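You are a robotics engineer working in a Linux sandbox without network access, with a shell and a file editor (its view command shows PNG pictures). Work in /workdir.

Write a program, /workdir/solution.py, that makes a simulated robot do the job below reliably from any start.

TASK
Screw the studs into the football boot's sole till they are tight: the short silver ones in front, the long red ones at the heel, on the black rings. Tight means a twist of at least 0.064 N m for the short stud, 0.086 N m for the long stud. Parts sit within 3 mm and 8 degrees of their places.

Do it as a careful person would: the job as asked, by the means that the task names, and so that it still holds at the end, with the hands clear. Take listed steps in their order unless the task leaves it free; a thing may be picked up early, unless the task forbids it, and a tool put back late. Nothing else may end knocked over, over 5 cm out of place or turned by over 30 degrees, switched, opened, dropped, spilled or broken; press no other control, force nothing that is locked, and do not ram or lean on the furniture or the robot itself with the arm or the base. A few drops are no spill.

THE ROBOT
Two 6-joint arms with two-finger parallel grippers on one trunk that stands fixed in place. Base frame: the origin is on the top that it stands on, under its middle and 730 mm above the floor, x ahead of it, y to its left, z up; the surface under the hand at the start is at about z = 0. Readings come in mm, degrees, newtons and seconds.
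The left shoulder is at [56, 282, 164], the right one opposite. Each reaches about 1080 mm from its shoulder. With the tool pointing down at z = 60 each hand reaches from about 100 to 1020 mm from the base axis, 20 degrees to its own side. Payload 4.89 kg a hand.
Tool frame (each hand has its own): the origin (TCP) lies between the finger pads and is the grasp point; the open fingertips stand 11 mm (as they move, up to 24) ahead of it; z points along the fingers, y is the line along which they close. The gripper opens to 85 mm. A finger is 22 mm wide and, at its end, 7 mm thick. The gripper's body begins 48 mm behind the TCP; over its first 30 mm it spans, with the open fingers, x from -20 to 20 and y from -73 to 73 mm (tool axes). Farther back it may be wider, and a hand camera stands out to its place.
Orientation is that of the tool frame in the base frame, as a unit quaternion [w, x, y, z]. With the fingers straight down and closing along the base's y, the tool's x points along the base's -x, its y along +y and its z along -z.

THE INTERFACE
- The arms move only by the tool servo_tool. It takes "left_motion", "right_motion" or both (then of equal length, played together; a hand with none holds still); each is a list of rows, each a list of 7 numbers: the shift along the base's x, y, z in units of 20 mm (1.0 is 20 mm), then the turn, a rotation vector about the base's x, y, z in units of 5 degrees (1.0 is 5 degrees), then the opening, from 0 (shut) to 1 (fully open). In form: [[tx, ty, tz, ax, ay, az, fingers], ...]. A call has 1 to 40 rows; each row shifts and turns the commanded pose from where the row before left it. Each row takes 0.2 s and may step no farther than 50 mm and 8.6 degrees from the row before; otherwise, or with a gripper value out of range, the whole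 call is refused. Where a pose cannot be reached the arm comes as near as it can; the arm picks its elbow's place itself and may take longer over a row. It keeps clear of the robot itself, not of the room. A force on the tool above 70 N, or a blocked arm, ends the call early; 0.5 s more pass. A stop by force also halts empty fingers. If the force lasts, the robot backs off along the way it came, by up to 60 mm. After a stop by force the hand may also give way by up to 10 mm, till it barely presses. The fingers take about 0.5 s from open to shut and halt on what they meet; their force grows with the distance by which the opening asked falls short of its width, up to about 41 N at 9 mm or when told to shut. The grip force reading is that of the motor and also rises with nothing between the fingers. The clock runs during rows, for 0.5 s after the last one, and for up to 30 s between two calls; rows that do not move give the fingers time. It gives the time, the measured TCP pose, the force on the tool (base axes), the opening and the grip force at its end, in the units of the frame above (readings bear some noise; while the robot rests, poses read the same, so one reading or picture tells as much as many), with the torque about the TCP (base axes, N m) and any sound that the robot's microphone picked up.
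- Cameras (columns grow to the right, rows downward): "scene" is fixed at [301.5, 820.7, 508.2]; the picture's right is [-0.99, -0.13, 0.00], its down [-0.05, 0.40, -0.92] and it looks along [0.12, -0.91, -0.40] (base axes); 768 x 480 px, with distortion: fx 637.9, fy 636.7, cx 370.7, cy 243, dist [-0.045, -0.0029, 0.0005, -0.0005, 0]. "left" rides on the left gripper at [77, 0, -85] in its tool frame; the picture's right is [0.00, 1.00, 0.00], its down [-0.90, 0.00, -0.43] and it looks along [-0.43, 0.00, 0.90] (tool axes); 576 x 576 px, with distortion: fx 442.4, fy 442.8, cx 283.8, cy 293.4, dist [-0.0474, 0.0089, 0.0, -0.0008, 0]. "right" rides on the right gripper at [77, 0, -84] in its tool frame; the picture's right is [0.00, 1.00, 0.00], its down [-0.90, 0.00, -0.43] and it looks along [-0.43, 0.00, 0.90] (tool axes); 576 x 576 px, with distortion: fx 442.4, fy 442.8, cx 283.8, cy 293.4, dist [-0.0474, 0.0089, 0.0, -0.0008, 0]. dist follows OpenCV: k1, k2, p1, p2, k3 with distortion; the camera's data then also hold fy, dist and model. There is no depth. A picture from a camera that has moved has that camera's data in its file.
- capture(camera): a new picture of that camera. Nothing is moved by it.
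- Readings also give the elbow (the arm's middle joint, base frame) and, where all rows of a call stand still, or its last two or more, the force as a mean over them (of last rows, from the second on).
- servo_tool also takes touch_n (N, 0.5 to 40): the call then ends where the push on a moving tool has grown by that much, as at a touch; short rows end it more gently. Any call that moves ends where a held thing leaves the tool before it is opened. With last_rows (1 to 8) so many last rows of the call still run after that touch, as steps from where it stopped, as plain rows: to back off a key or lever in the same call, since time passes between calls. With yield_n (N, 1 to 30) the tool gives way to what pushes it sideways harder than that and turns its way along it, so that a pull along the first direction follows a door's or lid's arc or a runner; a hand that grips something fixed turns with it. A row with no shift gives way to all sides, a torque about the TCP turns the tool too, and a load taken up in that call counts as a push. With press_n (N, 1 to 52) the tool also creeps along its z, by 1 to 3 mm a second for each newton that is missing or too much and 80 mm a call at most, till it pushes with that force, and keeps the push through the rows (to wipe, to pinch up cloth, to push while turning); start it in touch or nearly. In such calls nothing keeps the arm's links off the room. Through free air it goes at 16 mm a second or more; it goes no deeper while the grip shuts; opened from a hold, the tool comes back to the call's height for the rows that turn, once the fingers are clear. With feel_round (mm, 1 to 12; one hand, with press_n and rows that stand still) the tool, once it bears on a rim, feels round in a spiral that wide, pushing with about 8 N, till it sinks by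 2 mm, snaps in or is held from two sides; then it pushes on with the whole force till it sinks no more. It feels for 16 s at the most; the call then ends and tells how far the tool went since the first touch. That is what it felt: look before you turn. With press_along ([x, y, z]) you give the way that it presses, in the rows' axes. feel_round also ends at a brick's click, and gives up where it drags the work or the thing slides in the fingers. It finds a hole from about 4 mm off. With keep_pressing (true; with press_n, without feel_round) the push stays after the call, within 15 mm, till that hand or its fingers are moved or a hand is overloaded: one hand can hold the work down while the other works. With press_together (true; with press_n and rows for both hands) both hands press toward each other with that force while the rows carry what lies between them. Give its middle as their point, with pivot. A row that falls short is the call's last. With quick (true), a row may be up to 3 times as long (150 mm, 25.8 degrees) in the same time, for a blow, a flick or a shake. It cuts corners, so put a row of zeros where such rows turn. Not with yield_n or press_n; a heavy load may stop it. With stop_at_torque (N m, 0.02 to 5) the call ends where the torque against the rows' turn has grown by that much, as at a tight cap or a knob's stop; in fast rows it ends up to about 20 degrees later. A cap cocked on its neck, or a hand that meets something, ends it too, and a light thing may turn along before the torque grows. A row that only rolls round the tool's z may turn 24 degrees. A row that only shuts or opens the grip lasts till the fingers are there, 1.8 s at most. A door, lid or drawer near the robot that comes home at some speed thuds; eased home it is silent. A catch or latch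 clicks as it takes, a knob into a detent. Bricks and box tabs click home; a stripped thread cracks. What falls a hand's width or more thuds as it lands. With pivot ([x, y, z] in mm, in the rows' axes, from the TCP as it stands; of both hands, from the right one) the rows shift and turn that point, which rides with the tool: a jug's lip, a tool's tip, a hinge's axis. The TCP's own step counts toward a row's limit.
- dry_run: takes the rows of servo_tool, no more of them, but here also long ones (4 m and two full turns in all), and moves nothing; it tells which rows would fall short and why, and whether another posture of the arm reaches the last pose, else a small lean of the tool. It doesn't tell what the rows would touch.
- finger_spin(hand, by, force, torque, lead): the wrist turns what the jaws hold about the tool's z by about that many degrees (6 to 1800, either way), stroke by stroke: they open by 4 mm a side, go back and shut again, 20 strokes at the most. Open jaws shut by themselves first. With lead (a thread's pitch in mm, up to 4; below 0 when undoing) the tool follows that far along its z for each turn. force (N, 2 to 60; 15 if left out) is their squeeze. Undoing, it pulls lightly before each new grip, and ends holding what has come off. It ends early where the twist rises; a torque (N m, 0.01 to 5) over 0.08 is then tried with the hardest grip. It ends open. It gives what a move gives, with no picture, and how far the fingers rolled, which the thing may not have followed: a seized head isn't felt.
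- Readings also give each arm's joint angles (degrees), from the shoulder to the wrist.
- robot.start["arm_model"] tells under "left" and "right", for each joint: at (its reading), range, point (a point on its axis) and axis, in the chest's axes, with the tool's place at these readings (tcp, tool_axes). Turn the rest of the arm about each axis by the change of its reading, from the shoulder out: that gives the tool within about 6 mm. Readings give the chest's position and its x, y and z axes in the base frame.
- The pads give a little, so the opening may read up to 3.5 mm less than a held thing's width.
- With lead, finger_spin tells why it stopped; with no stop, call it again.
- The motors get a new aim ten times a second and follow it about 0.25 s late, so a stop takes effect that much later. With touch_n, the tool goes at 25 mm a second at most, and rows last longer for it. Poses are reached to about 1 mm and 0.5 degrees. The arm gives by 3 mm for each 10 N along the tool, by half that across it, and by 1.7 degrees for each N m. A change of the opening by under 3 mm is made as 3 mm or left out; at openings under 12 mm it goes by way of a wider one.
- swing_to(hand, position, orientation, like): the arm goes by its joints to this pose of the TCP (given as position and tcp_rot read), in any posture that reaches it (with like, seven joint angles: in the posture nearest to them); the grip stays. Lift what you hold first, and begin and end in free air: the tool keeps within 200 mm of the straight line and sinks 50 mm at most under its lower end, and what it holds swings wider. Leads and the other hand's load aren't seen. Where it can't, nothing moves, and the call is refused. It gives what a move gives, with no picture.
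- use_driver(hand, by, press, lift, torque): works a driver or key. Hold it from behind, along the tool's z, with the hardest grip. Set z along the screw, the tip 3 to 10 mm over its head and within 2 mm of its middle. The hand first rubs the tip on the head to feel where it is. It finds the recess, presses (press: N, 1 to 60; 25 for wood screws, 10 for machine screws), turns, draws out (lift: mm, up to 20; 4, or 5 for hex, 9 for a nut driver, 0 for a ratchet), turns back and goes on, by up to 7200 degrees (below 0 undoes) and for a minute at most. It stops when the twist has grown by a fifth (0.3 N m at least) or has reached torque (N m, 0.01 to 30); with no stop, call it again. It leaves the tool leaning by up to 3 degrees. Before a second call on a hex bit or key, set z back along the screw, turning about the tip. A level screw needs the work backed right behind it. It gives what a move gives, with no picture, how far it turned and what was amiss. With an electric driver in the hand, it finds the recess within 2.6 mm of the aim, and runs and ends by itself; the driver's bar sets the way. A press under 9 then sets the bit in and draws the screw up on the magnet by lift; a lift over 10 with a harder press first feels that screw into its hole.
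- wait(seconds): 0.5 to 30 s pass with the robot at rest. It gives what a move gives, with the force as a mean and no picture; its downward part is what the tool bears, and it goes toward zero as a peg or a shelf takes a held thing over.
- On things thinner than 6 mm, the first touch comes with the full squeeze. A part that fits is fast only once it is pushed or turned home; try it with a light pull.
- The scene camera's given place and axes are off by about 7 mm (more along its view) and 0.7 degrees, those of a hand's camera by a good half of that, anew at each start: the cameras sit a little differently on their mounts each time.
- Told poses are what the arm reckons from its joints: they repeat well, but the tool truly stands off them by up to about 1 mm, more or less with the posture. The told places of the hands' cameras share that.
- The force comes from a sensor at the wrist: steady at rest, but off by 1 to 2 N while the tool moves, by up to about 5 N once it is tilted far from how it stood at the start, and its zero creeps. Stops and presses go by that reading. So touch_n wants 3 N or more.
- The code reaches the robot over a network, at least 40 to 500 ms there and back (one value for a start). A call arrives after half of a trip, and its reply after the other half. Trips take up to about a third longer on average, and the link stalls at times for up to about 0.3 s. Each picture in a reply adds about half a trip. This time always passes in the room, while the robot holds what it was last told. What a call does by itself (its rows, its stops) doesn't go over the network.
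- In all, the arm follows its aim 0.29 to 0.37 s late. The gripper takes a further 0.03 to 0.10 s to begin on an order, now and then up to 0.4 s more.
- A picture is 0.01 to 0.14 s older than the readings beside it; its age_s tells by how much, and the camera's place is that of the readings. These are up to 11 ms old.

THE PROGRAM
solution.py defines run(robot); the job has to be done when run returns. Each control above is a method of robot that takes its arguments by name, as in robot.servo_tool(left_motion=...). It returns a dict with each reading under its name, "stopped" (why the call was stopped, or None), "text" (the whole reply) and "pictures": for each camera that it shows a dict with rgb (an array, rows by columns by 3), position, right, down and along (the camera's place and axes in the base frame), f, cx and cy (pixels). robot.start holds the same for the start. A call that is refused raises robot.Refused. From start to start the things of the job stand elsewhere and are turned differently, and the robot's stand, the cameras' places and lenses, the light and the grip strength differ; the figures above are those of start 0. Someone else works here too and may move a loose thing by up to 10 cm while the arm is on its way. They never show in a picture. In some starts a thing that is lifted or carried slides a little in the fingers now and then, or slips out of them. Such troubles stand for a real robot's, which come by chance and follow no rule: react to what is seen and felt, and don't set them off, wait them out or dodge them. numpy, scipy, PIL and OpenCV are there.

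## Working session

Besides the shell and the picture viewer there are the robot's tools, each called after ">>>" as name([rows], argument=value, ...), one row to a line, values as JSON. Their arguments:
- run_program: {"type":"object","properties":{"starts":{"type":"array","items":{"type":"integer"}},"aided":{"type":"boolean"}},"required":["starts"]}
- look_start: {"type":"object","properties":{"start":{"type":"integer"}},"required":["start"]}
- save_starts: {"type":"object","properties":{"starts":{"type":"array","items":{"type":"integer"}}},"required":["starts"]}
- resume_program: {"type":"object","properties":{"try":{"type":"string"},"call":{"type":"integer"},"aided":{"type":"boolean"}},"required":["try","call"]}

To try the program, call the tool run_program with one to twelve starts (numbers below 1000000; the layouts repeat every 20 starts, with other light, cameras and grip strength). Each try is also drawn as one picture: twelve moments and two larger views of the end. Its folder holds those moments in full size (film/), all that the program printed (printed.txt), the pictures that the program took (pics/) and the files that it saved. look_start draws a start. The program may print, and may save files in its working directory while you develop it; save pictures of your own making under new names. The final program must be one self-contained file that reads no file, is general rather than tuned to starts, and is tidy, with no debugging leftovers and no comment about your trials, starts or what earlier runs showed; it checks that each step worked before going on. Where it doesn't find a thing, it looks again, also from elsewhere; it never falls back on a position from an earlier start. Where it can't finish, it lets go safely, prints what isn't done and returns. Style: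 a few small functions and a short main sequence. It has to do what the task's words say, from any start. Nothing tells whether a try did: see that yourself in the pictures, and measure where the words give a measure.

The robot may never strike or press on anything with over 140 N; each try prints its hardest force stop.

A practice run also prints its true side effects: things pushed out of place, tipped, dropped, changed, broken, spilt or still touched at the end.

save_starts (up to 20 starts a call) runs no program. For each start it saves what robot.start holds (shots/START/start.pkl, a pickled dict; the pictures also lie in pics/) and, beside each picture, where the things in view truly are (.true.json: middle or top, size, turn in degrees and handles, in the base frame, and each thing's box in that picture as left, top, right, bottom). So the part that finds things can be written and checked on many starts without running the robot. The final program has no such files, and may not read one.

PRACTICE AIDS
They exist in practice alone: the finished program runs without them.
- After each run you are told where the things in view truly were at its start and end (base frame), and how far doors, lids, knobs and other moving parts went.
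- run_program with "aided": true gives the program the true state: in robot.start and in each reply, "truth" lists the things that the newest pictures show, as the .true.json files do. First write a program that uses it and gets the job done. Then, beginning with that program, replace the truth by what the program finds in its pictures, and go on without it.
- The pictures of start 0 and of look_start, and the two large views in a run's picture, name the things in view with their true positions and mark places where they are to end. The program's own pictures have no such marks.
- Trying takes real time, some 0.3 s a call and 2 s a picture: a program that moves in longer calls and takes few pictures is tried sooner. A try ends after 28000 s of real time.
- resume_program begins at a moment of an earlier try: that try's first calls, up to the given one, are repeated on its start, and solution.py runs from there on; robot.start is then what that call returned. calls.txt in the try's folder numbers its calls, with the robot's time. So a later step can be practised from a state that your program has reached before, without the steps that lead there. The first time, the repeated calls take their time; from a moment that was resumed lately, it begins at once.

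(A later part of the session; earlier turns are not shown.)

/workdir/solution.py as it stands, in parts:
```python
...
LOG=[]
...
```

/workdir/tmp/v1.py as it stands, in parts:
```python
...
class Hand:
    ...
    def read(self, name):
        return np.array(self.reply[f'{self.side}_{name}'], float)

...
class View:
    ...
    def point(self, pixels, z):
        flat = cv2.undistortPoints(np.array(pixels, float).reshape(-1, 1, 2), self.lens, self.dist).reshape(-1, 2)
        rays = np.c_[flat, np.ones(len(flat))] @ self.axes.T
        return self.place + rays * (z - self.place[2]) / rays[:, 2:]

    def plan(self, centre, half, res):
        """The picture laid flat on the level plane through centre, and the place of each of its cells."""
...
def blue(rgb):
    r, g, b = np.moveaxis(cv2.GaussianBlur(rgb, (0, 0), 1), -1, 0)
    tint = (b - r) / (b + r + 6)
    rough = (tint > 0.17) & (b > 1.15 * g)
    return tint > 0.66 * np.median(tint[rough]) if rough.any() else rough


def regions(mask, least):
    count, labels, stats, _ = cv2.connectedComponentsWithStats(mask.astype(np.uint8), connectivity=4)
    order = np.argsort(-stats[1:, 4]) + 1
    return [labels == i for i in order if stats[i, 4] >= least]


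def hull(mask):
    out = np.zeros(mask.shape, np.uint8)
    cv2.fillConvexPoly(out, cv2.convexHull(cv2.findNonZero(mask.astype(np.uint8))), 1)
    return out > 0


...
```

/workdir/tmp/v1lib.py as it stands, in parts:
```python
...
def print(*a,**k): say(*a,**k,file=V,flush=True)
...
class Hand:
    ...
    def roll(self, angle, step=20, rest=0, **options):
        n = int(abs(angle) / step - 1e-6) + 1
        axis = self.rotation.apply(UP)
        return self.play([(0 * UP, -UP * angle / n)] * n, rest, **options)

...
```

View /workdir/tmp/a.png

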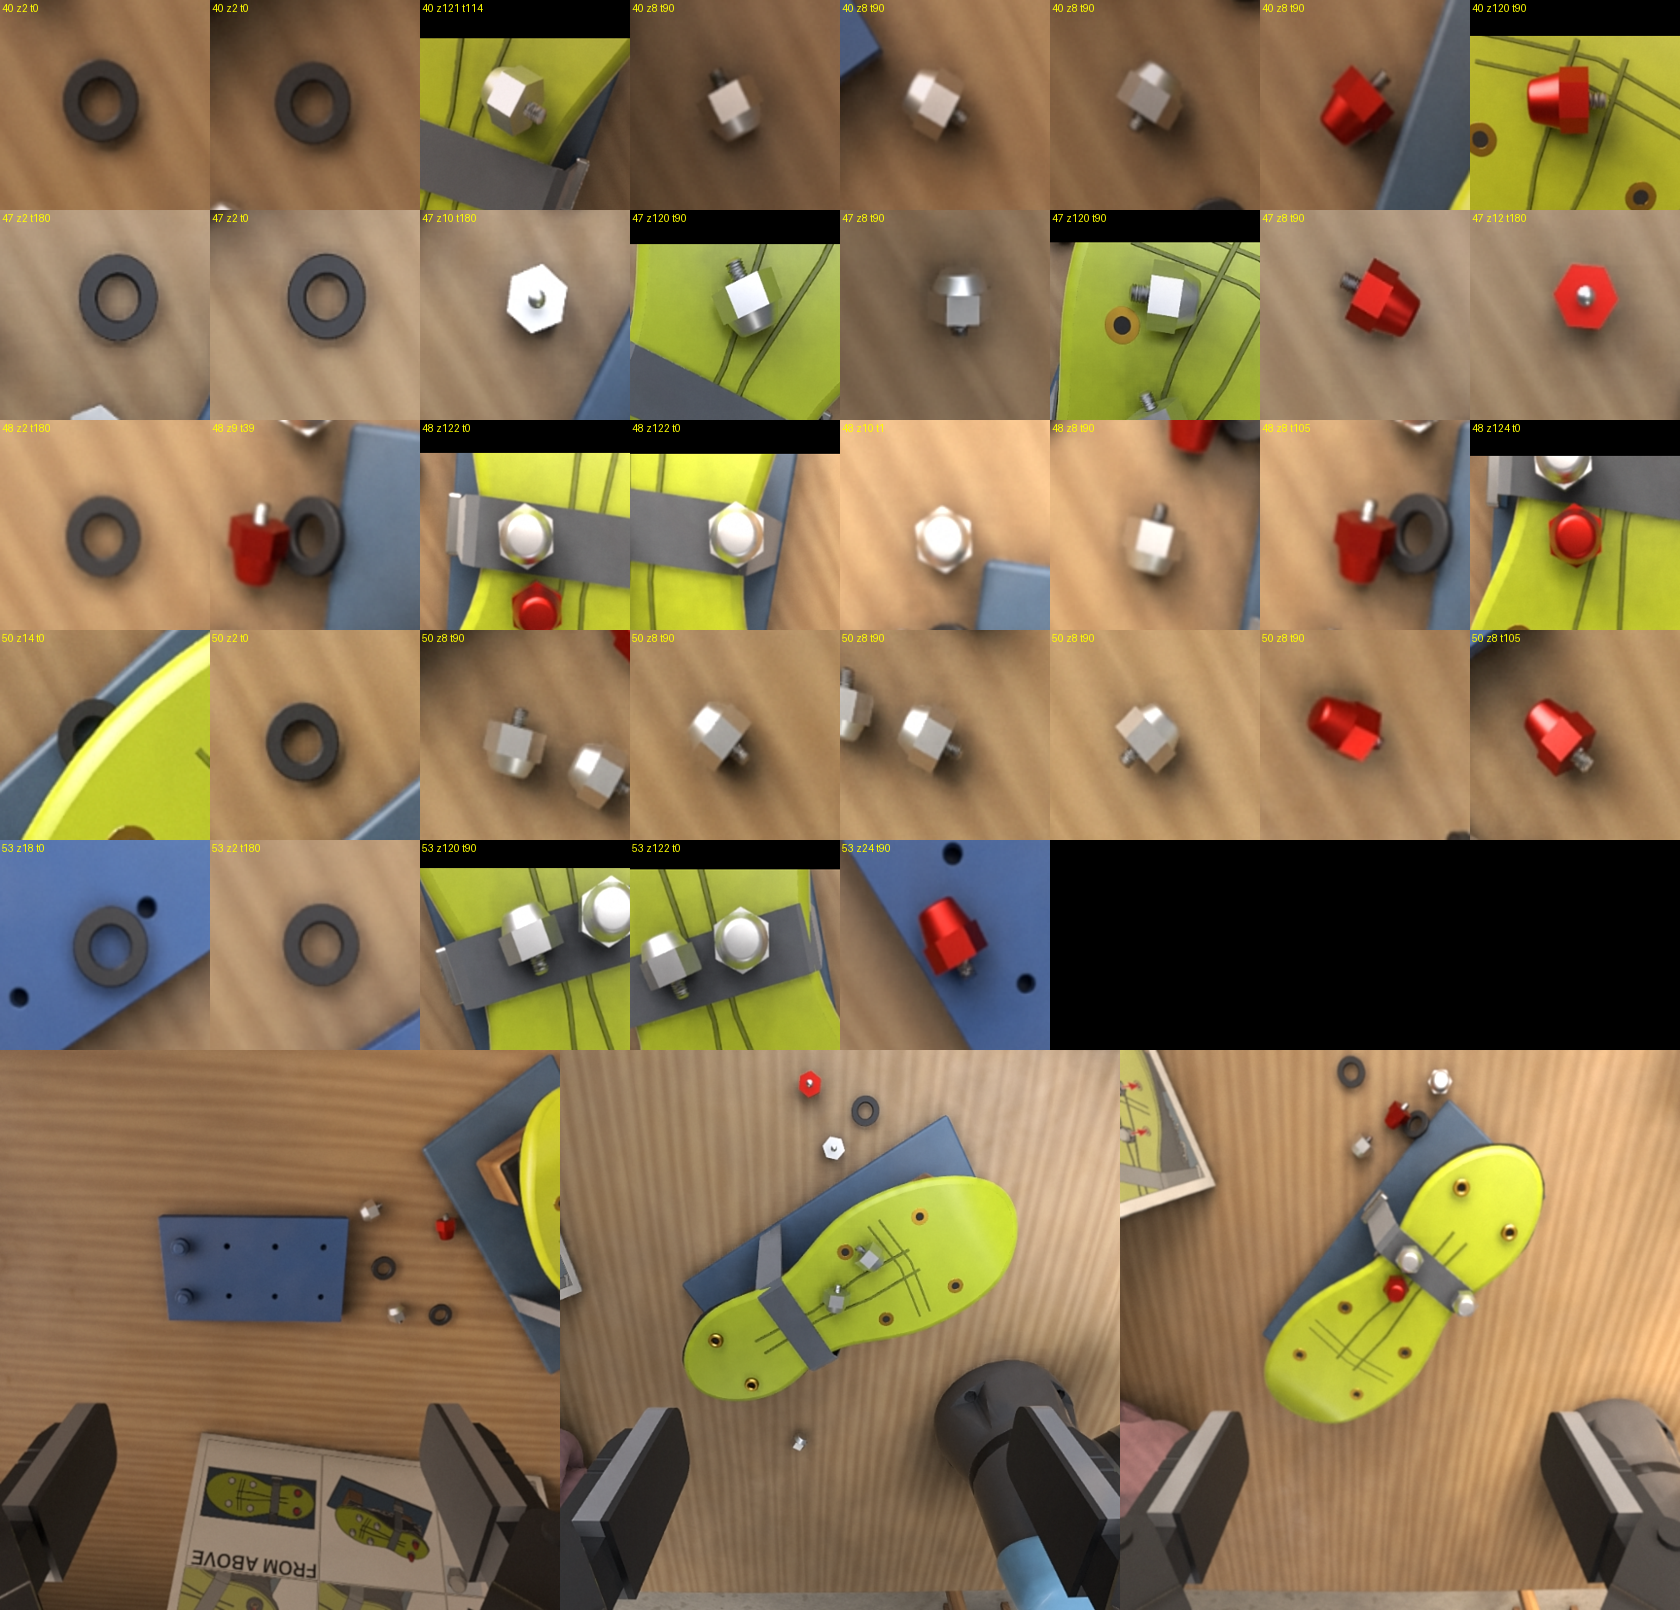

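```bash
cd /workdir; python - <<'E'
import pickle
s=pickle.load(open('shots/0/start.pkl','rb'))
m=s['arm_model']; print(type(m), {k:(list(v.keys()) if isinstance(v,dict) else v) for k,v in m.items()})
print(str(m['left'])[:700]); print(str(m['right'])[:300]); print([k for k in s])
E
cat > tmp/t3.py <<'E'
import sys,glob,pickle,numpy as np
src=open('tmp/v1.py').read(); exec(src)
def views(pat,tags):
    for f in sorted(glob.glob(pat)):
        for l in pickle.load(open(f,'rb')):
            if l['tag'] in tags:
                P=l['pic']; tool=Rot.from_quat(l['q']); axes=Rot.from_matrix(np.array([P[k] for k in('right','down','along')]).T)
                mount=np.r_[tool.inv().apply(P['position']-l['p']),(tool.inv()*axes).as_rotvec()]
                yield f,l,View(P,l['p'],tool,mount)
rows={}
for f,l,view in views('runs/01[23]_*/log.pkl',('block','hover')):
    res=0.4
    flat, cells = view.plan(view.point([288, 230], 25)[0], 0.75*(view.place[2]-25), res)
    mask=blue(flat)
    for block in regions(mask,2000/res**2):
        inside=hull(block)&~block
        inside=cv2.morphologyEx(inside.astype(np.uint8),cv2.MORPH_OPEN,cv2.getStructuringElement(cv2.MORPH_ELLIPSE,(7,7)))
        ref=np.median(flat[block],0)
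        for blob in regions(inside,110/res**2):
            h=hull(blob); area=h.sum()*res**2
            if area>600: continue
            c=cells[h].mean(0)
            T=[t for t in l['truth'] if t['name'] in('spacer ring','long stud','short stud') and np.linalg.norm((np.array(t['centre'])-c)[:2])<9]
            name=T[0]['name'] if T else 'none'
            r,g,b=np.median(flat[blob],0); core=np.linalg.norm(cells-c,axis=-1)<2.5
            rows.setdefault((l['tag'],name),[]).append([area,r/g,g/ref[1],np.percentile(flat[h][:,1],85)/ref[1],mask[core].mean()])
for k,v in sorted(rows.items()):
    v=np.array(v); print(k,len(v),'min',v.min(0),'max',v.max(0))
E
python tmp/t3.py
```

```text
<class 'dict'> {'left': ['at', 'range', 'point', 'axis', 'slides', 'tcp', 'tool_axes'], 'right': ['at', 'range', 'point', 'axis', 'slides', 'tcp', 'tool_axes']}
{'at': [1.8, 4.74, 0.0, 89.41, 94.12, 90.0, 1.74], 'range': [[-170.0, 170.0], [-95.0, 112.0], [0.0, 0.0], [2.0, 164.0], [-66.0, 273.0], [-170.0, 170.0], [-175.0, 175.0]], 'point': [[60.0, 420.0, 0.0], [55.7, 282.1, 0.0], [55.7, 282.1, 0.0], [94.9, 411.9, 423.6], [485.6, 399.6, 395.3], [481.7, 272.7, 395.3], [581.6, 269.6, 295.2]], 'axis': [[0.0, 0.0, -1.0], [0.0314, 0.9995, 0.0], [0.0, 0.0, 0.0], [0.0314, 0.9995, 0.0], [-0.0314, -0.9995, 0.0], [0.9995, -0.0314, -0.0004], [0.0004, 0.0, 1.0]], 'slides': [False, False, False, False, False, False, False], 'tcp': [581.5, 269.6, 153.2], 'tool_axes': [[-1.0, 0.0011, 0.0004], [0.0011, 1.0, 0.0], [-0.0004, 0.0, -1.0]]}
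{'at': [9.58, 6.86, 0.0, 82.54, 89.43, 90.0, 9.59], 'range': [[-170.0, 170.0], [-95.0, 112.0], [0.0, 0.0], [2.0, 164.0], [-66.0, 273.0], [-170.0, 170.0], [-175.0, 175.0]], 'point': [[60.0, -420.0, 0.0], [37.0, -283.9, 0.0], [37.0, -283.9, 0.0], [108.9, -404.7, 422.0], [495.4, -339.4, 426.1], [474.3,
['stopped', 'text', 'time', 'left_position', 'left_tcp_rot', 'left_wrist_force', 'left_torque', 'left_opening', 'left_finger_force', 'left_joint angles', 'left_elbow', 'right_position', 'right_tcp_rot', 'right_wrist_force', 'right_torque', 'right_opening', 'right_finger_force', 'right_joint angles', 'right_elbow', 'chest position', 'chest axes', 'pictures', 'arm_model']
('block', 'long stud') 138 min [268.     2.54   0.2    0.56   0.  ] max [337.12   4.64   0.43   0.9    0.  ]
('block', 'none') 16 min [166.08   0.83   0.3    0.8    0.  ] max [578.56   3.54   1.58   1.91   1.  ]
('block', 'short stud') 280 min [205.76   0.93   1.16   1.57   0.  ] max [305.92   1.04   1.68   2.39   0.  ]
('block', 'spacer ring') 134 min [422.24   0.94   0.59   0.74   1.  ] max [593.76   1.06   0.87   1.11   1.  ]
('hover', 'long stud') 95 min [298.72   2.81   0.09   0.32   0.  ] max [584.48   7.87   0.27   1.13   0.  ]
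('hover', 'none') 18 min [113.28   0.98   0.11   0.42   0.  ] max [540.32   7.27   1.57   2.21   0.  ]
('hover', 'short stud') 176 min [214.08   0.95   1.22   1.57   0.  ] max [502.24   1.12   1.95   2.78   0.  ]
('hover', 'spacer ring') 64 min [424.64   0.94   0.52   0.68   0.98] max [545.76   1.07   0.83   1.12   1.  ]
```

```bash
cd /workdir; cat > tmp/core.py <<'E'
"""Lays the spacer rings on a football boot's heel sockets and screws in its studs till they are tight.

The right hand works and sees by its own camera; the left arm is folded out of its way.
Lengths are in mm, angles in degrees, places in the base frame.
"""
from collections import namedtuple

import cv2
import numpy as np
from scipy.ndimage import map_coordinates
from scipy.optimize import least_squares
from scipy.spatial.transform import Rotation as Rot

UP = np.array([0.0, 0.0, 1.0])
STILL = np.zeros(3)
TIPS = 24.5  # the nearly shut fingertips stand this far ahead of the TCP
TRAVEL_Z = 190.0  # a TCP this high carries a stud clear of the studded sole
WORK_YAW = 75.0  # turns the gripper's narrow side to the boot and its camera away from it
SOLE_Z = 112.0
BLOCK_Z = 16.0
BLOCK_SIZE = np.array([170.0, 100.0])
# The sockets' mouths in the boot's frame (x toward the toe): two at the heel, four in front.
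SOCKETS = np.array([[-94, 22.5, 114.6], [-94, -22.5, 114.6], [22, 29, 112], [22, -29, 112], [76, 24, 112], [76, -32, 112]])

Kind = namedtuple('Kind', 'name width grip_z seat_z twist')
RING = Kind('spacer ring', 22, 42.5, SOLE_Z, 0)
LONG = Kind('long stud', 16, 41.8, SOLE_Z + 4, 0.086)
SHORT = Kind('short stud', 16, 41.8, SOLE_Z, 0.064)
Part = namedtuple('Part', 'kind middle corner')
STEPS = [(RING, 0), (RING, 1), (LONG, 0), (LONG, 1), (SHORT, 2), (SHORT, 3), (SHORT, 4), (SHORT, 5)]


class Trouble(Exception):
    """A step did not work."""


def spin(angle):
    return Rot.from_euler('z', angle, degrees=True)


def attitude(yaw, tilt=0):
    """The tool pointing down, leant over its closing line (camera side up) and then turned about the vertical."""
    return Rot.from_euler('ZY', [yaw, tilt + 180], degrees=True)


def wrap(angle, period=360):
    return (angle + period / 2) % period - period / 2


def bearing(vector):
    return np.degrees(np.arctan2(vector[1], vector[0]))


def gap(a, b):
    return np.hypot(a[0] - b[0], a[1] - b[1])


def above(point, z):
    return np.array([point[0], point[1], z], float)


class Hand:
    """One arm with its gripper and camera."""

    def __init__(self, robot, side):
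        self.robot, self.side, self.reply = robot, side, robot.start
        self.opening = 85
        self.mount = None  # the camera's place and rotation vector in the tool frame

    def read(self, name):
        return np.array(self.reply[f'{self.side}_{name}'], float)

    @property
    def position(self):
        return self.read('position')

    @property
    def rotation(self):
        return Rot.from_quat(np.roll(self.read('tcp_rot'), -1))

    @property
    def wrist(self):
        return self.read('joint angles')[-1]

    @property
    def yaw(self):
        unwound = self.read('joint angles')[0] - self.wrist
        return unwound + wrap(bearing(self.rotation.apply([0, 1, 0])) - 90 - unwound)

    @property
    def tilt(self):
        along = (spin(-self.yaw) * self.rotation).apply(UP)
        return np.degrees(np.arctan2(-along[0], -along[2]))

    def rows(self, steps, opening=None):
        fingers = (self.opening if opening is None else opening) / 85
        return [[*map(float, np.r_[shift / 20, turn / 5]), fingers] for shift, turn in steps]

    def rests(self, count, opening=None):
        return self.rows([(STILL, STILL)] * count, opening)

    def rolls(self, angle, step, opening=None):
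        """Rows that turn the tool about its axis, clockwise from above."""
        count = int(abs(angle) / step) + 1
        return self.rows([(STILL, -UP * angle / count)] * count, opening)

    def play(self, rows, **options):
        """Runs the rows and tells why they were stopped, if they were."""
        for first in range(0, len(rows), 40):
            self.reply = self.robot.servo_tool(**{f'{self.side}_motion': rows[first:first + 40]}, **options)
            if self.reply['stopped']:
                return self.reply['stopped']
        return None

    def move(self, *stops, yaw=None, tilt=0, step=45, rest=1, **options):
        """Takes the TCP through the stops in straight lines, turning to yaw and tilt on the way."""
        begin = np.array([self.yaw, self.tilt])
        end = np.array([begin[0] if yaw is None else yaw, tilt])
        corners = np.array([self.position, *stops], float)
        lengths = np.linalg.norm(np.diff(corners, axis=0), axis=1) + 1e-6
        counts = np.ceil(np.maximum(lengths / step, lengths / lengths.sum() * np.linalg.norm(end - begin) / 7.5))
        way = np.concatenate([corners[:1]] + [np.linspace(a, b, int(n) + 1)[1:] for a, b, n in zip(corners, corners[1:], counts)])
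        turns = [self.rotation] + [attitude(*angles) for angles in np.linspace(begin, end, len(way))[1:]]
        turns = [(b * a.inv()).as_rotvec(degrees=True) for a, b in zip(turns, turns[1:])]
        return self.play(self.rows(zip(np.diff(way, axis=0), turns)) + self.rests(rest), **options)

    def travel(self, goal, yaw):
        """Goes to goal by way of a height that clears the boot."""
        z = max(TRAVEL_Z, goal[2])
        stops = [above(self.position, z)] if self.position[2] < TRAVEL_Z - 30 else []
        self.move(*stops, above(goal, z), goal, yaw=yaw, rest=2)

    def grip(self, opening):
        self.opening = opening
        self.play(self.rests(3))

    def holds(self, kind):
        return abs(self.read('opening') - kind.width) < 1.2

    def look(self):
        picture = self.robot.capture(camera=self.side)['pictures'][self.side]
        if self.mount is None:
            axes = Rot.from_matrix(np.array([picture[k] for k in ('right', 'down', 'along')]).T)
            back = self.rotation.inv()
            self.mount = np.r_[back.apply(picture['position'] - self.position), (back * axes).as_rotvec()]
        return View(picture, self.position, self.rotation).set_mount(self.mount)

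    def look_down(self, spot, z, yaw, ahead=0):
        """A picture with the TCP at height z and the camera over spot, or that far short of it."""
        self.travel(above(spot + spin(yaw).apply([77 - ahead, 0, 0]), z), yaw)
        return self.look()


class View:
    """A picture of a hand's camera, with the geometry that ties its pixels to places."""

    def __init__(self, picture, tcp, tool):
        self.rgb = picture['rgb'].astype(np.float32)
        self.lens = np.array([[picture['f'], 0, picture['cx']], [0, picture['fy'], picture['cy']], [0, 0, 1.0]])
        self.dist = np.array(picture['dist'], float)
        self.tcp, self.tool = tcp, tool
        self.place = self.axes = None

    def set_mount(self, mount):
        self.place = self.tcp + self.tool.apply(mount[:3])
        self.axes = (self.tool * Rot.from_rotvec(mount[3:])).as_matrix()
        return self

    def pixel(self, points):
        q = (points - self.place) @ self.axes
        x, y = (np.clip(q[..., i] / np.maximum(q[..., 2], 1), -1.2, 1.2) for i in (0, 1))
        k1, k2, p1, p2, k3 = self.dist
        r = x * x + y * y
        g = 1 + r * (k1 + r * (k2 + r * k3))
        bent = np.stack([x * g + 2 * p1 * x * y + p2 * (r + 2 * x * x), y * g + p1 * (r + 2 * y * y) + 2 * p2 * x * y], -1)
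        return bent * np.diag(self.lens)[:2] + self.lens[:2, 2]

    def ahead(self, z):
        """Where the middle of the picture's part above the fingers meets the level z."""
        ray = self.axes @ [0, -0.14, 1]
        return self.place + ray * (z - self.place[2]) / ray[2]

    def plan(self, centre, half, res):
        """The picture laid flat on the level through centre, and the place of each of its cells."""
        steps = np.arange(-half, half + res / 2, res)
        x, y = np.meshgrid(steps, steps)
        cells = np.stack([x, y, 0 * x], -1) + centre
        uv = self.pixel(cells).astype(np.float32)
        return cv2.remap(self.rgb, uv[..., 0], uv[..., 1], cv2.INTER_LINEAR), cells


# ---- Reading pictures

def channels(rgb):
    return np.moveaxis(cv2.GaussianBlur(rgb, (0, 0), 1), -1, 0)


def lime(rgb):
    r, g, b = channels(rgb)
    return (g > 0.94 * r) & (b < 0.72 * g) & (g > 45)


def blue(rgb):
    r, g, b = channels(rgb)
    tint = (b - r) / (b + r + 6)
    rough = (tint > 0.17) & (b > 1.15 * g)
    return tint > 0.66 * np.percentile(tint[rough], 70) if rough.any() else rough


def morph(mask, operation, size):
    disc = cv2.getStructuringElement(cv2.MORPH_ELLIPSE, (int(size) | 1,) * 2)
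    return cv2.morphologyEx(mask.astype(np.uint8), operation, disc) > 0


def regions(mask, least):
    """The mask's connected parts of at least that many cells, the largest first."""
    _, labels, stats, _ = cv2.connectedComponentsWithStats(mask.astype(np.uint8), connectivity=4)
    return [labels == i for i in np.argsort(-stats[1:, 4]) + 1 if stats[i, 4] >= least]


def hull(mask):
    filled = np.zeros(mask.shape, np.uint8)
    return cv2.fillConvexPoly(filled, cv2.convexHull(cv2.findNonZero(mask.astype(np.uint8))), 1) > 0


def sole_in(view):
    """The middle of the lime sole and, if its toe and heel both show on either side of the strap, its heading."""
    flat, cells = view.plan(view.ahead(SOLE_Z), 300, 1.5)
    solid = morph(morph(lime(flat), cv2.MORPH_CLOSE, 3), cv2.MORPH_OPEN, 5)
    patches = [(cells[hull(m)].mean(0), hull(m).sum() * 1.5 ** 2) for m in regions(solid, 1500)]
    for toe, toe_area in patches:
        for heel, heel_area in patches:
            if 11500 < toe_area < 16000 and 4800 < heel_area < 7500 and 125 < gap(toe, heel) < 146:
                return (toe + heel) / 2, bearing(toe - heel)
    return (patches[0][0], None) if patches else (None, None)


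def bore_near(view, guess, reach):
    """The middle of the dark bore in a brass socket within reach of guess, or None."""
    flat, cells = view.plan(guess, reach + 5, 0.2)
    r = np.hypot(*np.mgrid[-20:21, -20:21]).astype(np.float32) * 0.2
    score = cv2.matchTemplate(flat[..., 0] - flat[..., 2], np.clip(r - 2.2, 0, 0.6), cv2.TM_CCOEFF_NORMED, mask=np.float32(r < 3.9))
    score = np.nan_to_num(score, nan=0, posinf=0, neginf=0)
    if score.max() < 0.6:
        return None
    centre = cells[20:, 20:][np.unravel_index(score.argmax(), score.shape)].copy()
    spokes = spin(np.arange(0, 360, 7.5)[:, None]).apply([1, 0, 0])
    radii = np.arange(1.4, 3.6, 0.05)
    brass = cv2.GaussianBlur(view.rgb[..., 0] - view.rgb[..., 2], (0, 0), 0.7)
    for _ in range(2):
        uv = view.pixel(centre + spokes[:, None] * radii[:, None])
        slope = np.gradient(map_coordinates(brass, [uv[..., 1], uv[..., 0]], order=1), axis=1)
        weight = np.clip(slope - 0.5 * slope.max(1, keepdims=True), 1e-9, None)
        edge = weight @ radii / weight.sum(1)
        circle = least_squares(lambda x: spokes[:, :2] @ x[:2] + x[2] - edge, [0, 0, 2.5], loss='soft_l1', f_scale=0.15)
        centre[:2] += circle.x[:2]
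    return centre


def ring_near(view, guess, reach):
    """The middle of the best dark ring within reach of guess, at its height, and how well it matches (up to 1)."""
    flat, cells = view.plan(guess, reach + 14, 0.5)
    r = np.hypot(*np.mgrid[-28:29, -28:29]).astype(np.float32) * 0.5
    colour = flat.max(-1) - flat.min(-1) + 0.3 * flat.max(-1)
    score = cv2.matchTemplate(colour, np.float32((r > 11) | (r < 6)), cv2.TM_CCOEFF_NORMED, mask=np.float32((r < 14) & (r > 3.5)))
    score = np.nan_to_num(score, nan=0, posinf=0, neginf=0)
    return cells[28:, 28:][np.unravel_index(score.argmax(), score.shape)], score.max()


def parts_on(flat, cells, block):
    """The rings and studs that stand out from a blue patch of a plan."""
    res = gap(cells[0, 0], cells[0, 1])
    parts = []
    for blob in regions(morph(hull(block) & ~block, cv2.MORPH_OPEN, 3 / res), 150 / res ** 2):
        spots = cells[hull(blob)]
        if len(spots) * res ** 2 < 620:
            r, g, _ = np.median(flat[blob], 0)
            middle = spots.mean(0)
            hollow = blue(flat)[np.linalg.norm(cells - middle, axis=-1) < 2.5].mean() > 0.5
            corner = np.degrees(np.angle(np.sum(((spots - middle) @ [1, 1j, 0]) ** 6))) / 6
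            parts.append(Part(LONG if r > 1.7 * g else RING if hollow else SHORT, middle, corner))
    return parts


def part_near(view, kind, spot, reach):
    """The part of that kind that stands in the block within reach of spot, or None."""
    flat, cells = view.plan(spot, reach + 28, 0.25)
    parts = [p for block in regions(blue(flat), 8000)[:1] for p in parts_on(flat, cells, block)]
    return next((p for p in parts if p.kind is kind and gap(p.middle, spot) < reach), None)


def block_in(view):
    """The middle of the blue stud block and, if all of it shows, its heading and its parts."""
    flat, cells = view.plan(view.ahead(25), 280, 0.7)
    patches = regions(blue(flat), 4000)
    for patch in patches:
        middle, size, angle = cv2.minAreaRect(cells[patch][:, :2].astype(np.float32))
        if np.all(abs(np.sort(size)[::-1] - BLOCK_SIZE) < 12) and patch.sum() * 0.7 ** 2 > 0.7 * BLOCK_SIZE.prod():
            return above(middle, BLOCK_Z), angle + 90 * (size[0] < size[1]), parts_on(flat, cells, patch)
    bluest = max(patches, key=lambda patch: flat[patch][:, 2].mean() / flat[patch][:, 1].mean(), default=None)
    return None if bluest is None else cells[bluest].mean(0), None, []


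# ---- Finding the boot and the block

def sockets_of(boot):
    return spin(boot[2]).apply(SOCKETS) + above(boot, 0)


def find_boot(hand):
    """The boot's x, y and heading, to a few mm."""
    for spot in [(310, 190), (250, 80), (420, 250), (200, 280), (420, 50), (330, -80)]:
        spot, yaw = above(spot, SOLE_Z), 0
        for _ in range(3):
            middle, heading = sole_in(hand.look_down(spot, 310, yaw, 90))
            if middle is None:
                break
            if heading is not None and gap(middle, spot) < 20:
                return np.r_[(middle + spin(heading).apply([18.5, 0, 0]))[:2], heading + 1]
            spot, yaw = middle, yaw + 60 if heading is None else wrap(heading + 90, 180)
    raise Trouble('the boot is not to be seen')


def calibrate(hand, boot):
    """Fits the camera's mount and the boot's place to the front sockets, seen from all round. None if they don't agree."""
    told, mount, seen = hand.mount, hand.mount, []
    toe = sockets_of(boot)[2:].mean(0)

    def misfit(x):
        errors = [view.set_mount(x[:6]).pixel(sockets_of(x[6:])[k]) - uv for view, k, uv in seen]
        return np.concatenate(errors + [(x[:6] - told) / [20, 20, 20, .03, .03, .03]])

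    for yaw, z in (-100, 230), (0, 260), (110, 230), (120, 175), (10, 175), (-100, 175):
        hand.move(above(toe, z), yaw=yaw, rest=2)
        view = hand.look().set_mount(mount)
        bores = {k: bore_near(view, sockets_of(boot)[k], 14 if len(seen) < 8 else 6) for k in range(2, 6)}
        seen += [(view, k, view.pixel(bore)) for k, bore in bores.items() if bore is not None]
        fit = least_squares(misfit, np.r_[mount, boot], loss='soft_l1', f_scale=0.5, x_scale=[1, 1, 1, .01, .01, .01, 1, 1, 1])
        mount, boot = fit.x[:6], fit.x[6:]
    if len(seen) < 18 or np.percentile(abs(fit.fun), 90) > 0.8:
        return None
    hand.mount = mount
    return boot


def find_block(hand, last=None):
    """The block's x, y and heading, and the parts that stand in it."""
    for spot in [(300, -125) if last is None else last, (300, -250), (420, -125), (200, -100), (330, 20)]:
        spot = above(spot, BLOCK_Z)
        for yaw in WORK_YAW, 0, 120:
            spot, heading, parts = block_in(hand.look_down(spot, 280, yaw, 75))
            if spot is None:
                break
            if heading is not None:
                return np.r_[spot[:2], heading], parts
    raise Trouble('the stud block is not to be seen')


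class Bench:
    """What is known of the things on the table."""

    def __init__(self, hand):
        for _ in range(3):
            self.boot = calibrate(hand, find_boot(hand))
            if self.boot is not None:
                self.block, self.parts = find_block(hand)
                return
        raise Trouble("the boot's sockets are not to be seen")


# ---- Taking and fitting a part

def take_from_block(hand, bench, kind):
    """Grips a part that stands in the block and tells how far its axis is off the TCP's, along the tool's x."""
    hand.opening = kind.width + 14
    for _ in range(4):
        part = next((p for p in bench.parts if p.kind is kind), None)
        seen = part and part_near(hand.look_down(part.middle, 165, WORK_YAW), kind, part.middle, 6)
        if seen:
            yaw = WORK_YAW + (0 if kind is RING else wrap(seen.corner - WORK_YAW, 60))
            hand.move(above(seen.middle, 150), above(seen.middle, 72), yaw=yaw, rest=2)
            if part_near(hand.look(), kind, seen.middle, 4):
                hand.move(above(seen.middle, 62), rest=0)
                if not hand.move(above(seen.middle, kind.grip_z), step=5, touch_n=5) or hand.position[2] < kind.grip_z + 1.5:
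                    hand.grip(0)
                    if hand.holds(kind):
                        bench.parts = [p for p in bench.parts if p is not part]
                        offset = hand.rotation.inv().apply(above(seen.middle - hand.position, 0))[0]
                        hand.move(hand.position + 12 * UP, step=6, rest=0)
                        return offset
                    hand.grip(kind.width + 14)
        bench.block, bench.parts = find_block(hand, bench.block)
    raise Trouble(f'no {kind.name} could be taken')


def aim(hand, bench, kind, number, offset, z):
    """Brings the held part over a socket with the TCP at height z, and tells where the socket is."""
    yaw = hand.yaw
    for _ in range(3):
        expected = sockets_of(bench.boot)[number]
        hand.travel(above(expected, 178), yaw)
        if not hand.holds(kind):
            raise Trouble(f'the {kind.name} slipped out of the fingers')
        socket = bore_near(hand.look(), expected, 9)
        if socket is not None:
            bench.boot[:2] += (socket - expected)[:2]
            goal = above(socket - hand.rotation.apply([offset, 0, 0]), z)
            hand.move(goal, step=12)
            if gap(hand.position, goal) > 0.6:
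                hand.move(goal)
            return socket
        bench.boot = find_boot(hand)
    raise Trouble('the socket is not to be seen')


def lay_ring(hand, bench, number, offset):
    socket = aim(hand, bench, RING, number, offset, SOLE_Z + TIPS + 10)
    hand.move(above(hand.position, SOLE_Z + TIPS + 1.2), step=3, touch_n=4)
    hand.grip(RING.width + 8)
    hand.move(above(hand.position, 180), step=15, rest=2)
    middle, match = ring_near(hand.look(), above(socket, SOLE_Z + 4), 8)
    if match < 0.6 or gap(middle, socket) > 1.8:
        raise Trouble('the ring is not round its socket')


def caught(hand):
    """Tells by a light pull whether the held stud is in its thread."""
    z = hand.position[2]
    hand.play(hand.rows([(2 * UP, STILL)] * 2) + hand.rests(2))
    return hand.position[2] - z < 1 and hand.read('wrist_force')[2] < -2


def start_thread(hand, bench, kind, number, offset):
    """Sets the held stud into its socket and turns it till the thread has it. Tells where the socket is."""
    yaw = hand.yaw
    for attempt in range(3):
        socket = aim(hand, bench, kind, number, offset, kind.seat_z + TIPS + 16)
        hand.play(hand.rests(7), press_n=5)
        if attempt:
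            hand.play(hand.rests(3), press_n=6, feel_round=3)
        hand.play(hand.rolls(165 - hand.wrist, 14), press_n=4)
        if not hand.holds(kind):
            raise Trouble(f'the {kind.name} slipped out of the fingers')
        if caught(hand):
            return socket
        hand.move(above(hand.position, 178))
        hand.move(hand.position, yaw=yaw)
    raise Trouble('the thread does not catch')


def regrip(hand, kind):
    """Lets go of the stud, winds the wrist back by whole flats and grips again."""
    loose = kind.width + 10
    back = 60 * ((hand.wrist + 150) // 60)
    hand.opening = 0
    hand.play(hand.rests(2, loose) + hand.rolls(-back, 23.5, loose) + hand.rests(1, loose) + hand.rests(3))
    if not hand.holds(kind):
        raise Trouble(f'the {kind.name} is not between the fingers')


def snug(hand, kind):
    """Turns on in small steps while the twist stays up, and tells whether it reached well over what is tight."""
    slack = 0
    while slack < 3:
        if hand.wrist > 168:
            regrip(hand, kind)
        hand.play(hand.rolls(4, 5) + hand.rests(2))
        twist = hand.read('torque')[2]
        if twist > kind.twist + 0.07:
            return True
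        slack += twist < 0.03
    return False


def screw_in(hand, bench, kind, number, offset):
    socket = start_thread(hand, bench, kind, number, offset)
    hand.grip(kind.width + 10)
    hand.move(above(socket, kind.seat_z + TIPS + 2.2), step=4, rest=0)
    turned = 0
    while turned < 2700:
        regrip(hand, kind)
        begin = hand.wrist
        stopped = hand.play(hand.rolls(165 - begin, 23.5 if turned < 1100 else 12), stop_at_torque=0.06)
        turned += hand.wrist - begin
        if stopped and snug(hand, kind):
            hand.grip(kind.width + 10)
            hand.move(above(hand.position, 180), step=20, rest=0)
            return
    raise Trouble(f'the {kind.name} does not get tight')


def fit(hand, bench, kind, number):
    offset = take_from_block(hand, bench, kind)
    if kind is RING:
        lay_ring(hand, bench, number, offset)
    else:
        screw_in(hand, bench, kind, number, offset)


def fold_away(left):
    """Draws the left arm in and turns it toward the trunk, high over the table."""
    base = above(left.robot.start['arm_model']['left']['point'][0], 0)
    heading = left.read('joint angles')[0]
    here = spin(heading).apply(left.position - base)
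    folded = np.array([200, here[1], 620])
    way = [base + spin(-heading).apply(p) for p in np.linspace(here, folded, 14)]
    way += [base + spin(-a).apply(folded) for a in np.linspace(heading, 55, 11)[1:]]
    left.play(left.rows((shift, STILL) for shift in np.diff(way, axis=0)) + left.rests(1))


def run(robot):
    fold_away(Hand(robot, 'left'))
    hand = Hand(robot, 'right')
    hand.move(above(hand.position, 350), [330, -100, 330], yaw=0)
    bench = Bench(hand)
    for kind, number in STEPS:
        try:
            fit(hand, bench, kind, number)
        except Trouble as trouble:
            print(f'Not done: {kind.name} at socket {number + 1}: {trouble}')
            hand.grip(40)
    hand.move(above(hand.position, 280))
E
cat > tmp/debug.py <<'E'


# ---- development instrumentation
import pickle, sys, traceback
np.set_printoptions(precision=2, suppress=True, linewidth=220)
V = open('verbose.txt', 'w'); LOG = []; CALLS = [0]
def note(*a): print(*a, file=V, flush=True)
_play, _look, _run = Hand.play, Hand.look, run
def who(depth=2):
    f = sys._getframe(depth); names = []
    while f and f.f_code.co_name not in ('run', '<module>'):
        if f.f_code.co_name not in ('wrapped', 'play', 'look', '<lambda>'): names.append(f.f_code.co_name)
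        f = f.f_back
    return '<'.join(names[:3])
def play(self, rows, **o):
    r = _play(self, rows, **o); l = self.reply; k = self.side
    extra = [x[:110] for x in l['text'].split('\n') if not x.startswith(('left_', 'right_', 'chest', 'time', 'right joints', 'left joints', 'head pan'))]
    note(f"  #{CALLS[0]} t{l['time']} {who()} n{len(rows)} {o or ''} {l[k+'_position']} y{self.yaw:.1f} p{self.tilt:.1f} F{l[k+'_wrist_force']} Tz {l[k+'_torque'][2]} op {l[k+'_opening']} {l[k+'_finger_force']} j6 {self.wrist}", extra or '')
    return r
class Spy:
    def __init__(s, r): s._r = r; s.start = r.start; s.last = None; s.Refused = r.Refused
    def __getattr__(s, n):
        f = getattr(s._r, n)
        def g(**k):
            CALLS[0] += 1; s.last = f(**k); return s.last
        return g
def look(self):
    v = _look(self); r = self.robot.last; T = r.get('truth') or []
    P = dict(r['pictures'][self.side]); P['rgb'] = cv2.imencode('.png', P['rgb'])[1]
    LOG.append(dict(tag=who(), call=CALLS[0], pic=P, p=self.position, q=self.rotation.as_quat(), mount=self.mount, truth=T, op=float(self.read('opening'))))
    near = [f"{t['name']} {self.rotation.inv().apply(t['centre'] - self.position)} tilt {t['tilt']}" for t in T if t['name'] in ('short stud', 'long stud', 'spacer ring') and np.linalg.norm(t['centre'] - self.position) < 34]
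    note(f'  #{CALLS[0]} LOOK {len(LOG) - 1} {who()}', near or '')
    return v
Hand.play, Hand.look = play, look
def trace(name, loud=False):
    f = globals().get(name)
    if f is None: return
    def wrapped(*a, **k):
        try: r = f(*a, **k)
        except Trouble as e:
            note(f'TROUBLE {name}: {e}')
            if loud: print(f'#{CALLS[0]} {name} trouble: {e}')
            raise
        note(f'{name} ->', ' '.join(str(r).split())[:200]); return r
    globals()[name] = wrapped
for n in ('find_boot calibrate find_block part_near ring_near aim caught snug take_from_block start_thread sole_in find_loose stand_up').split(): trace(n)
trace('fit', True)
def run(robot):
    try: _run(Spy(robot))
    finally: pickle.dump(LOG, open('log.pkl', 'wb'))
E
cat tmp/core.py tmp/debug.py > solution.py; cat > tmp/t4.py <<'E'
import glob,pickle,time
exec(open('tmp/core.py').read())
def views(pat,tags):
    for f in sorted(glob.glob(pat)):
        for l in pickle.load(open(f,'rb')):
            if l['tag'] in tags:
                P=l['pic']; tool=Rot.from_quat(l['q']); axes=Rot.from_matrix(np.array([P[k] for k in('right','down','along')]).T)
                mount=np.r_[tool.inv().apply(P['position']-l['p']),(tool.inv()*axes).as_rotvec()]
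                yield f,l,View(P,l['p'],tool).set_mount(l.get('mount',mount))
print((attitude(0)).as_quat(), attitude(30,20).apply(UP), attitude(30,20).apply([1,0,0]))
for f,l,v in views('runs/013_*3[12]/log.pkl',('block',)):
    t=time.time(); m,h,p=block_in(v); print(f[-10:],np.round(m),h,[x.kind.name[:2] for x in p],round(time.time()-t,2))
bad=n=0
for f,l,v in views('runs/012_*/log.pkl',('hover',)):
    T=[t for t in l['truth'] if gap(t['centre'],l['p'])<3 and t['name']!='stud block']
    if not T: continue
    k={x.name:x for x in(RING,LONG,SHORT)}[T[0]['name']]
    p=part_near(v,k,above(T[0]['centre'],25),7); n+=1
    print(k.name[:2],None if p is None else np.round(p.middle-T[0]['centre'],1)[:2],end=' ')
print()
for f,l,v in views('runs/011_*/log.pkl',('sole',)): print(sole_in(v))
for f,l,v in list(views('runs/011_*/log.pkl',('done',)))[:2]: print(ring_near(v,above(l['p'],116),8),l['p'])
E
python tmp/t4.py
```

```text
[0.000000e+00 1.000000e+00 0.000000e+00 6.123234e-17] [-0.29619813 -0.17101007 -0.93969262] [-0.81379768 -0.46984631  0.34202014]
31/log.pkl [ 252. -101.   16.] 90.0 ['sp', 'sp', 'lo', 'lo', 'sh', 'sh', 'sh', 'sh'] 0.53
31/log.pkl [ 252. -102.   16.] 90.0 ['sp', 'sp', 'lo', 'lo', 'sh', 'sh', 'sh', 'sh'] 0.29
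31/log.pkl [ 252. -102.   16.] 90.0 ['sp', 'sp', 'lo', 'lo', 'sh', 'sh', 'sh', 'sh'] 0.24
31/log.pkl [ 250. -102.   16.] 90.0 ['sp', 'sp', 'lo', 'lo', 'sh', 'sh', 'sh', 'sh'] 0.26
31/log.pkl [ 252. -102.   16.] 90.0 ['sp', 'sp', 'lo', 'lo', 'sh', 'sh', 'sh', 'sh'] 0.26
31/log.pkl [ 251. -102.   16.] 90.0 ['sp', 'sp', 'lo', 'lo', 'sh', 'sh', 'sh', 'sh'] 0.26
32/log.pkl [341. -97.  16.] 90.0 ['sp', 'sp', 'lo', 'lo', 'sh', 'sh', 'sh', 'sh'] 0.27
32/log.pkl [341. -97.  16.] 90.0 ['sp', 'sp', 'lo', 'lo', 'sh', 'sh', 'sh', 'sh'] 0.27
32/log.pkl [341. -97.  16.] 90.0 ['sp', 'sp', 'lo', 'lo', 'sh', 'sh', 'sh', 'sh'] 0.26
32/log.pkl [341. -97.  16.] 90.0 ['sp', 'sp', 'lo', 'lo', 'sh', 'sh', 'sh', 'sh'] 0.26
32/log.pkl [341. -97.  16.] 90.0 ['sp', 'sp', 'lo', 'lo', 'sh', 'sh', 'sh', 'sh'] 0.25
32/log.pkl [341. -97.  16.] 90.0 ['sp', 'sp', 'lo', 'lo', 'sh', 'sh', 'sh', 'sh'] 0.26
sp None lo [5.9 0.4] sh [6.5 0.1] sp [ 1.4 -3.5] lo [-0.4 -3.3] sh [ 0.4 -3.6] sp [4.4 3.2] lo [2.7 3.5] sh [3.6 3.8] sp [ 5.1 -0.5] lo [ 3.1 -0.6] sh [ 4. -0.] sp [-3.9 -1.2] sp [-1.7  1.9] lo [-3.5  2.1] sh [-2.6  1.9] sp [ 2.  -0.1] lo [ 0.2 -0.7] sh [ 1.1 -0. ] sp [0.1 0.9] lo [-1.6  0.8] sh [-0.8  0.8] 
(array([324.62060271, 188.54204104, 112.        ]), np.float64(-142.58610358664728))
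(array([323.85346519, 188.49367547, 112.        ]), np.float64(-142.4734396810145))
(array([396.8, 217.2, 116. ]), np.float32(0.7505107)) [397.3 217.2 167.7]
(array([368.9, 253. , 116. ]), np.float32(0.7420647)) [369.4 252.5 166.8]
```

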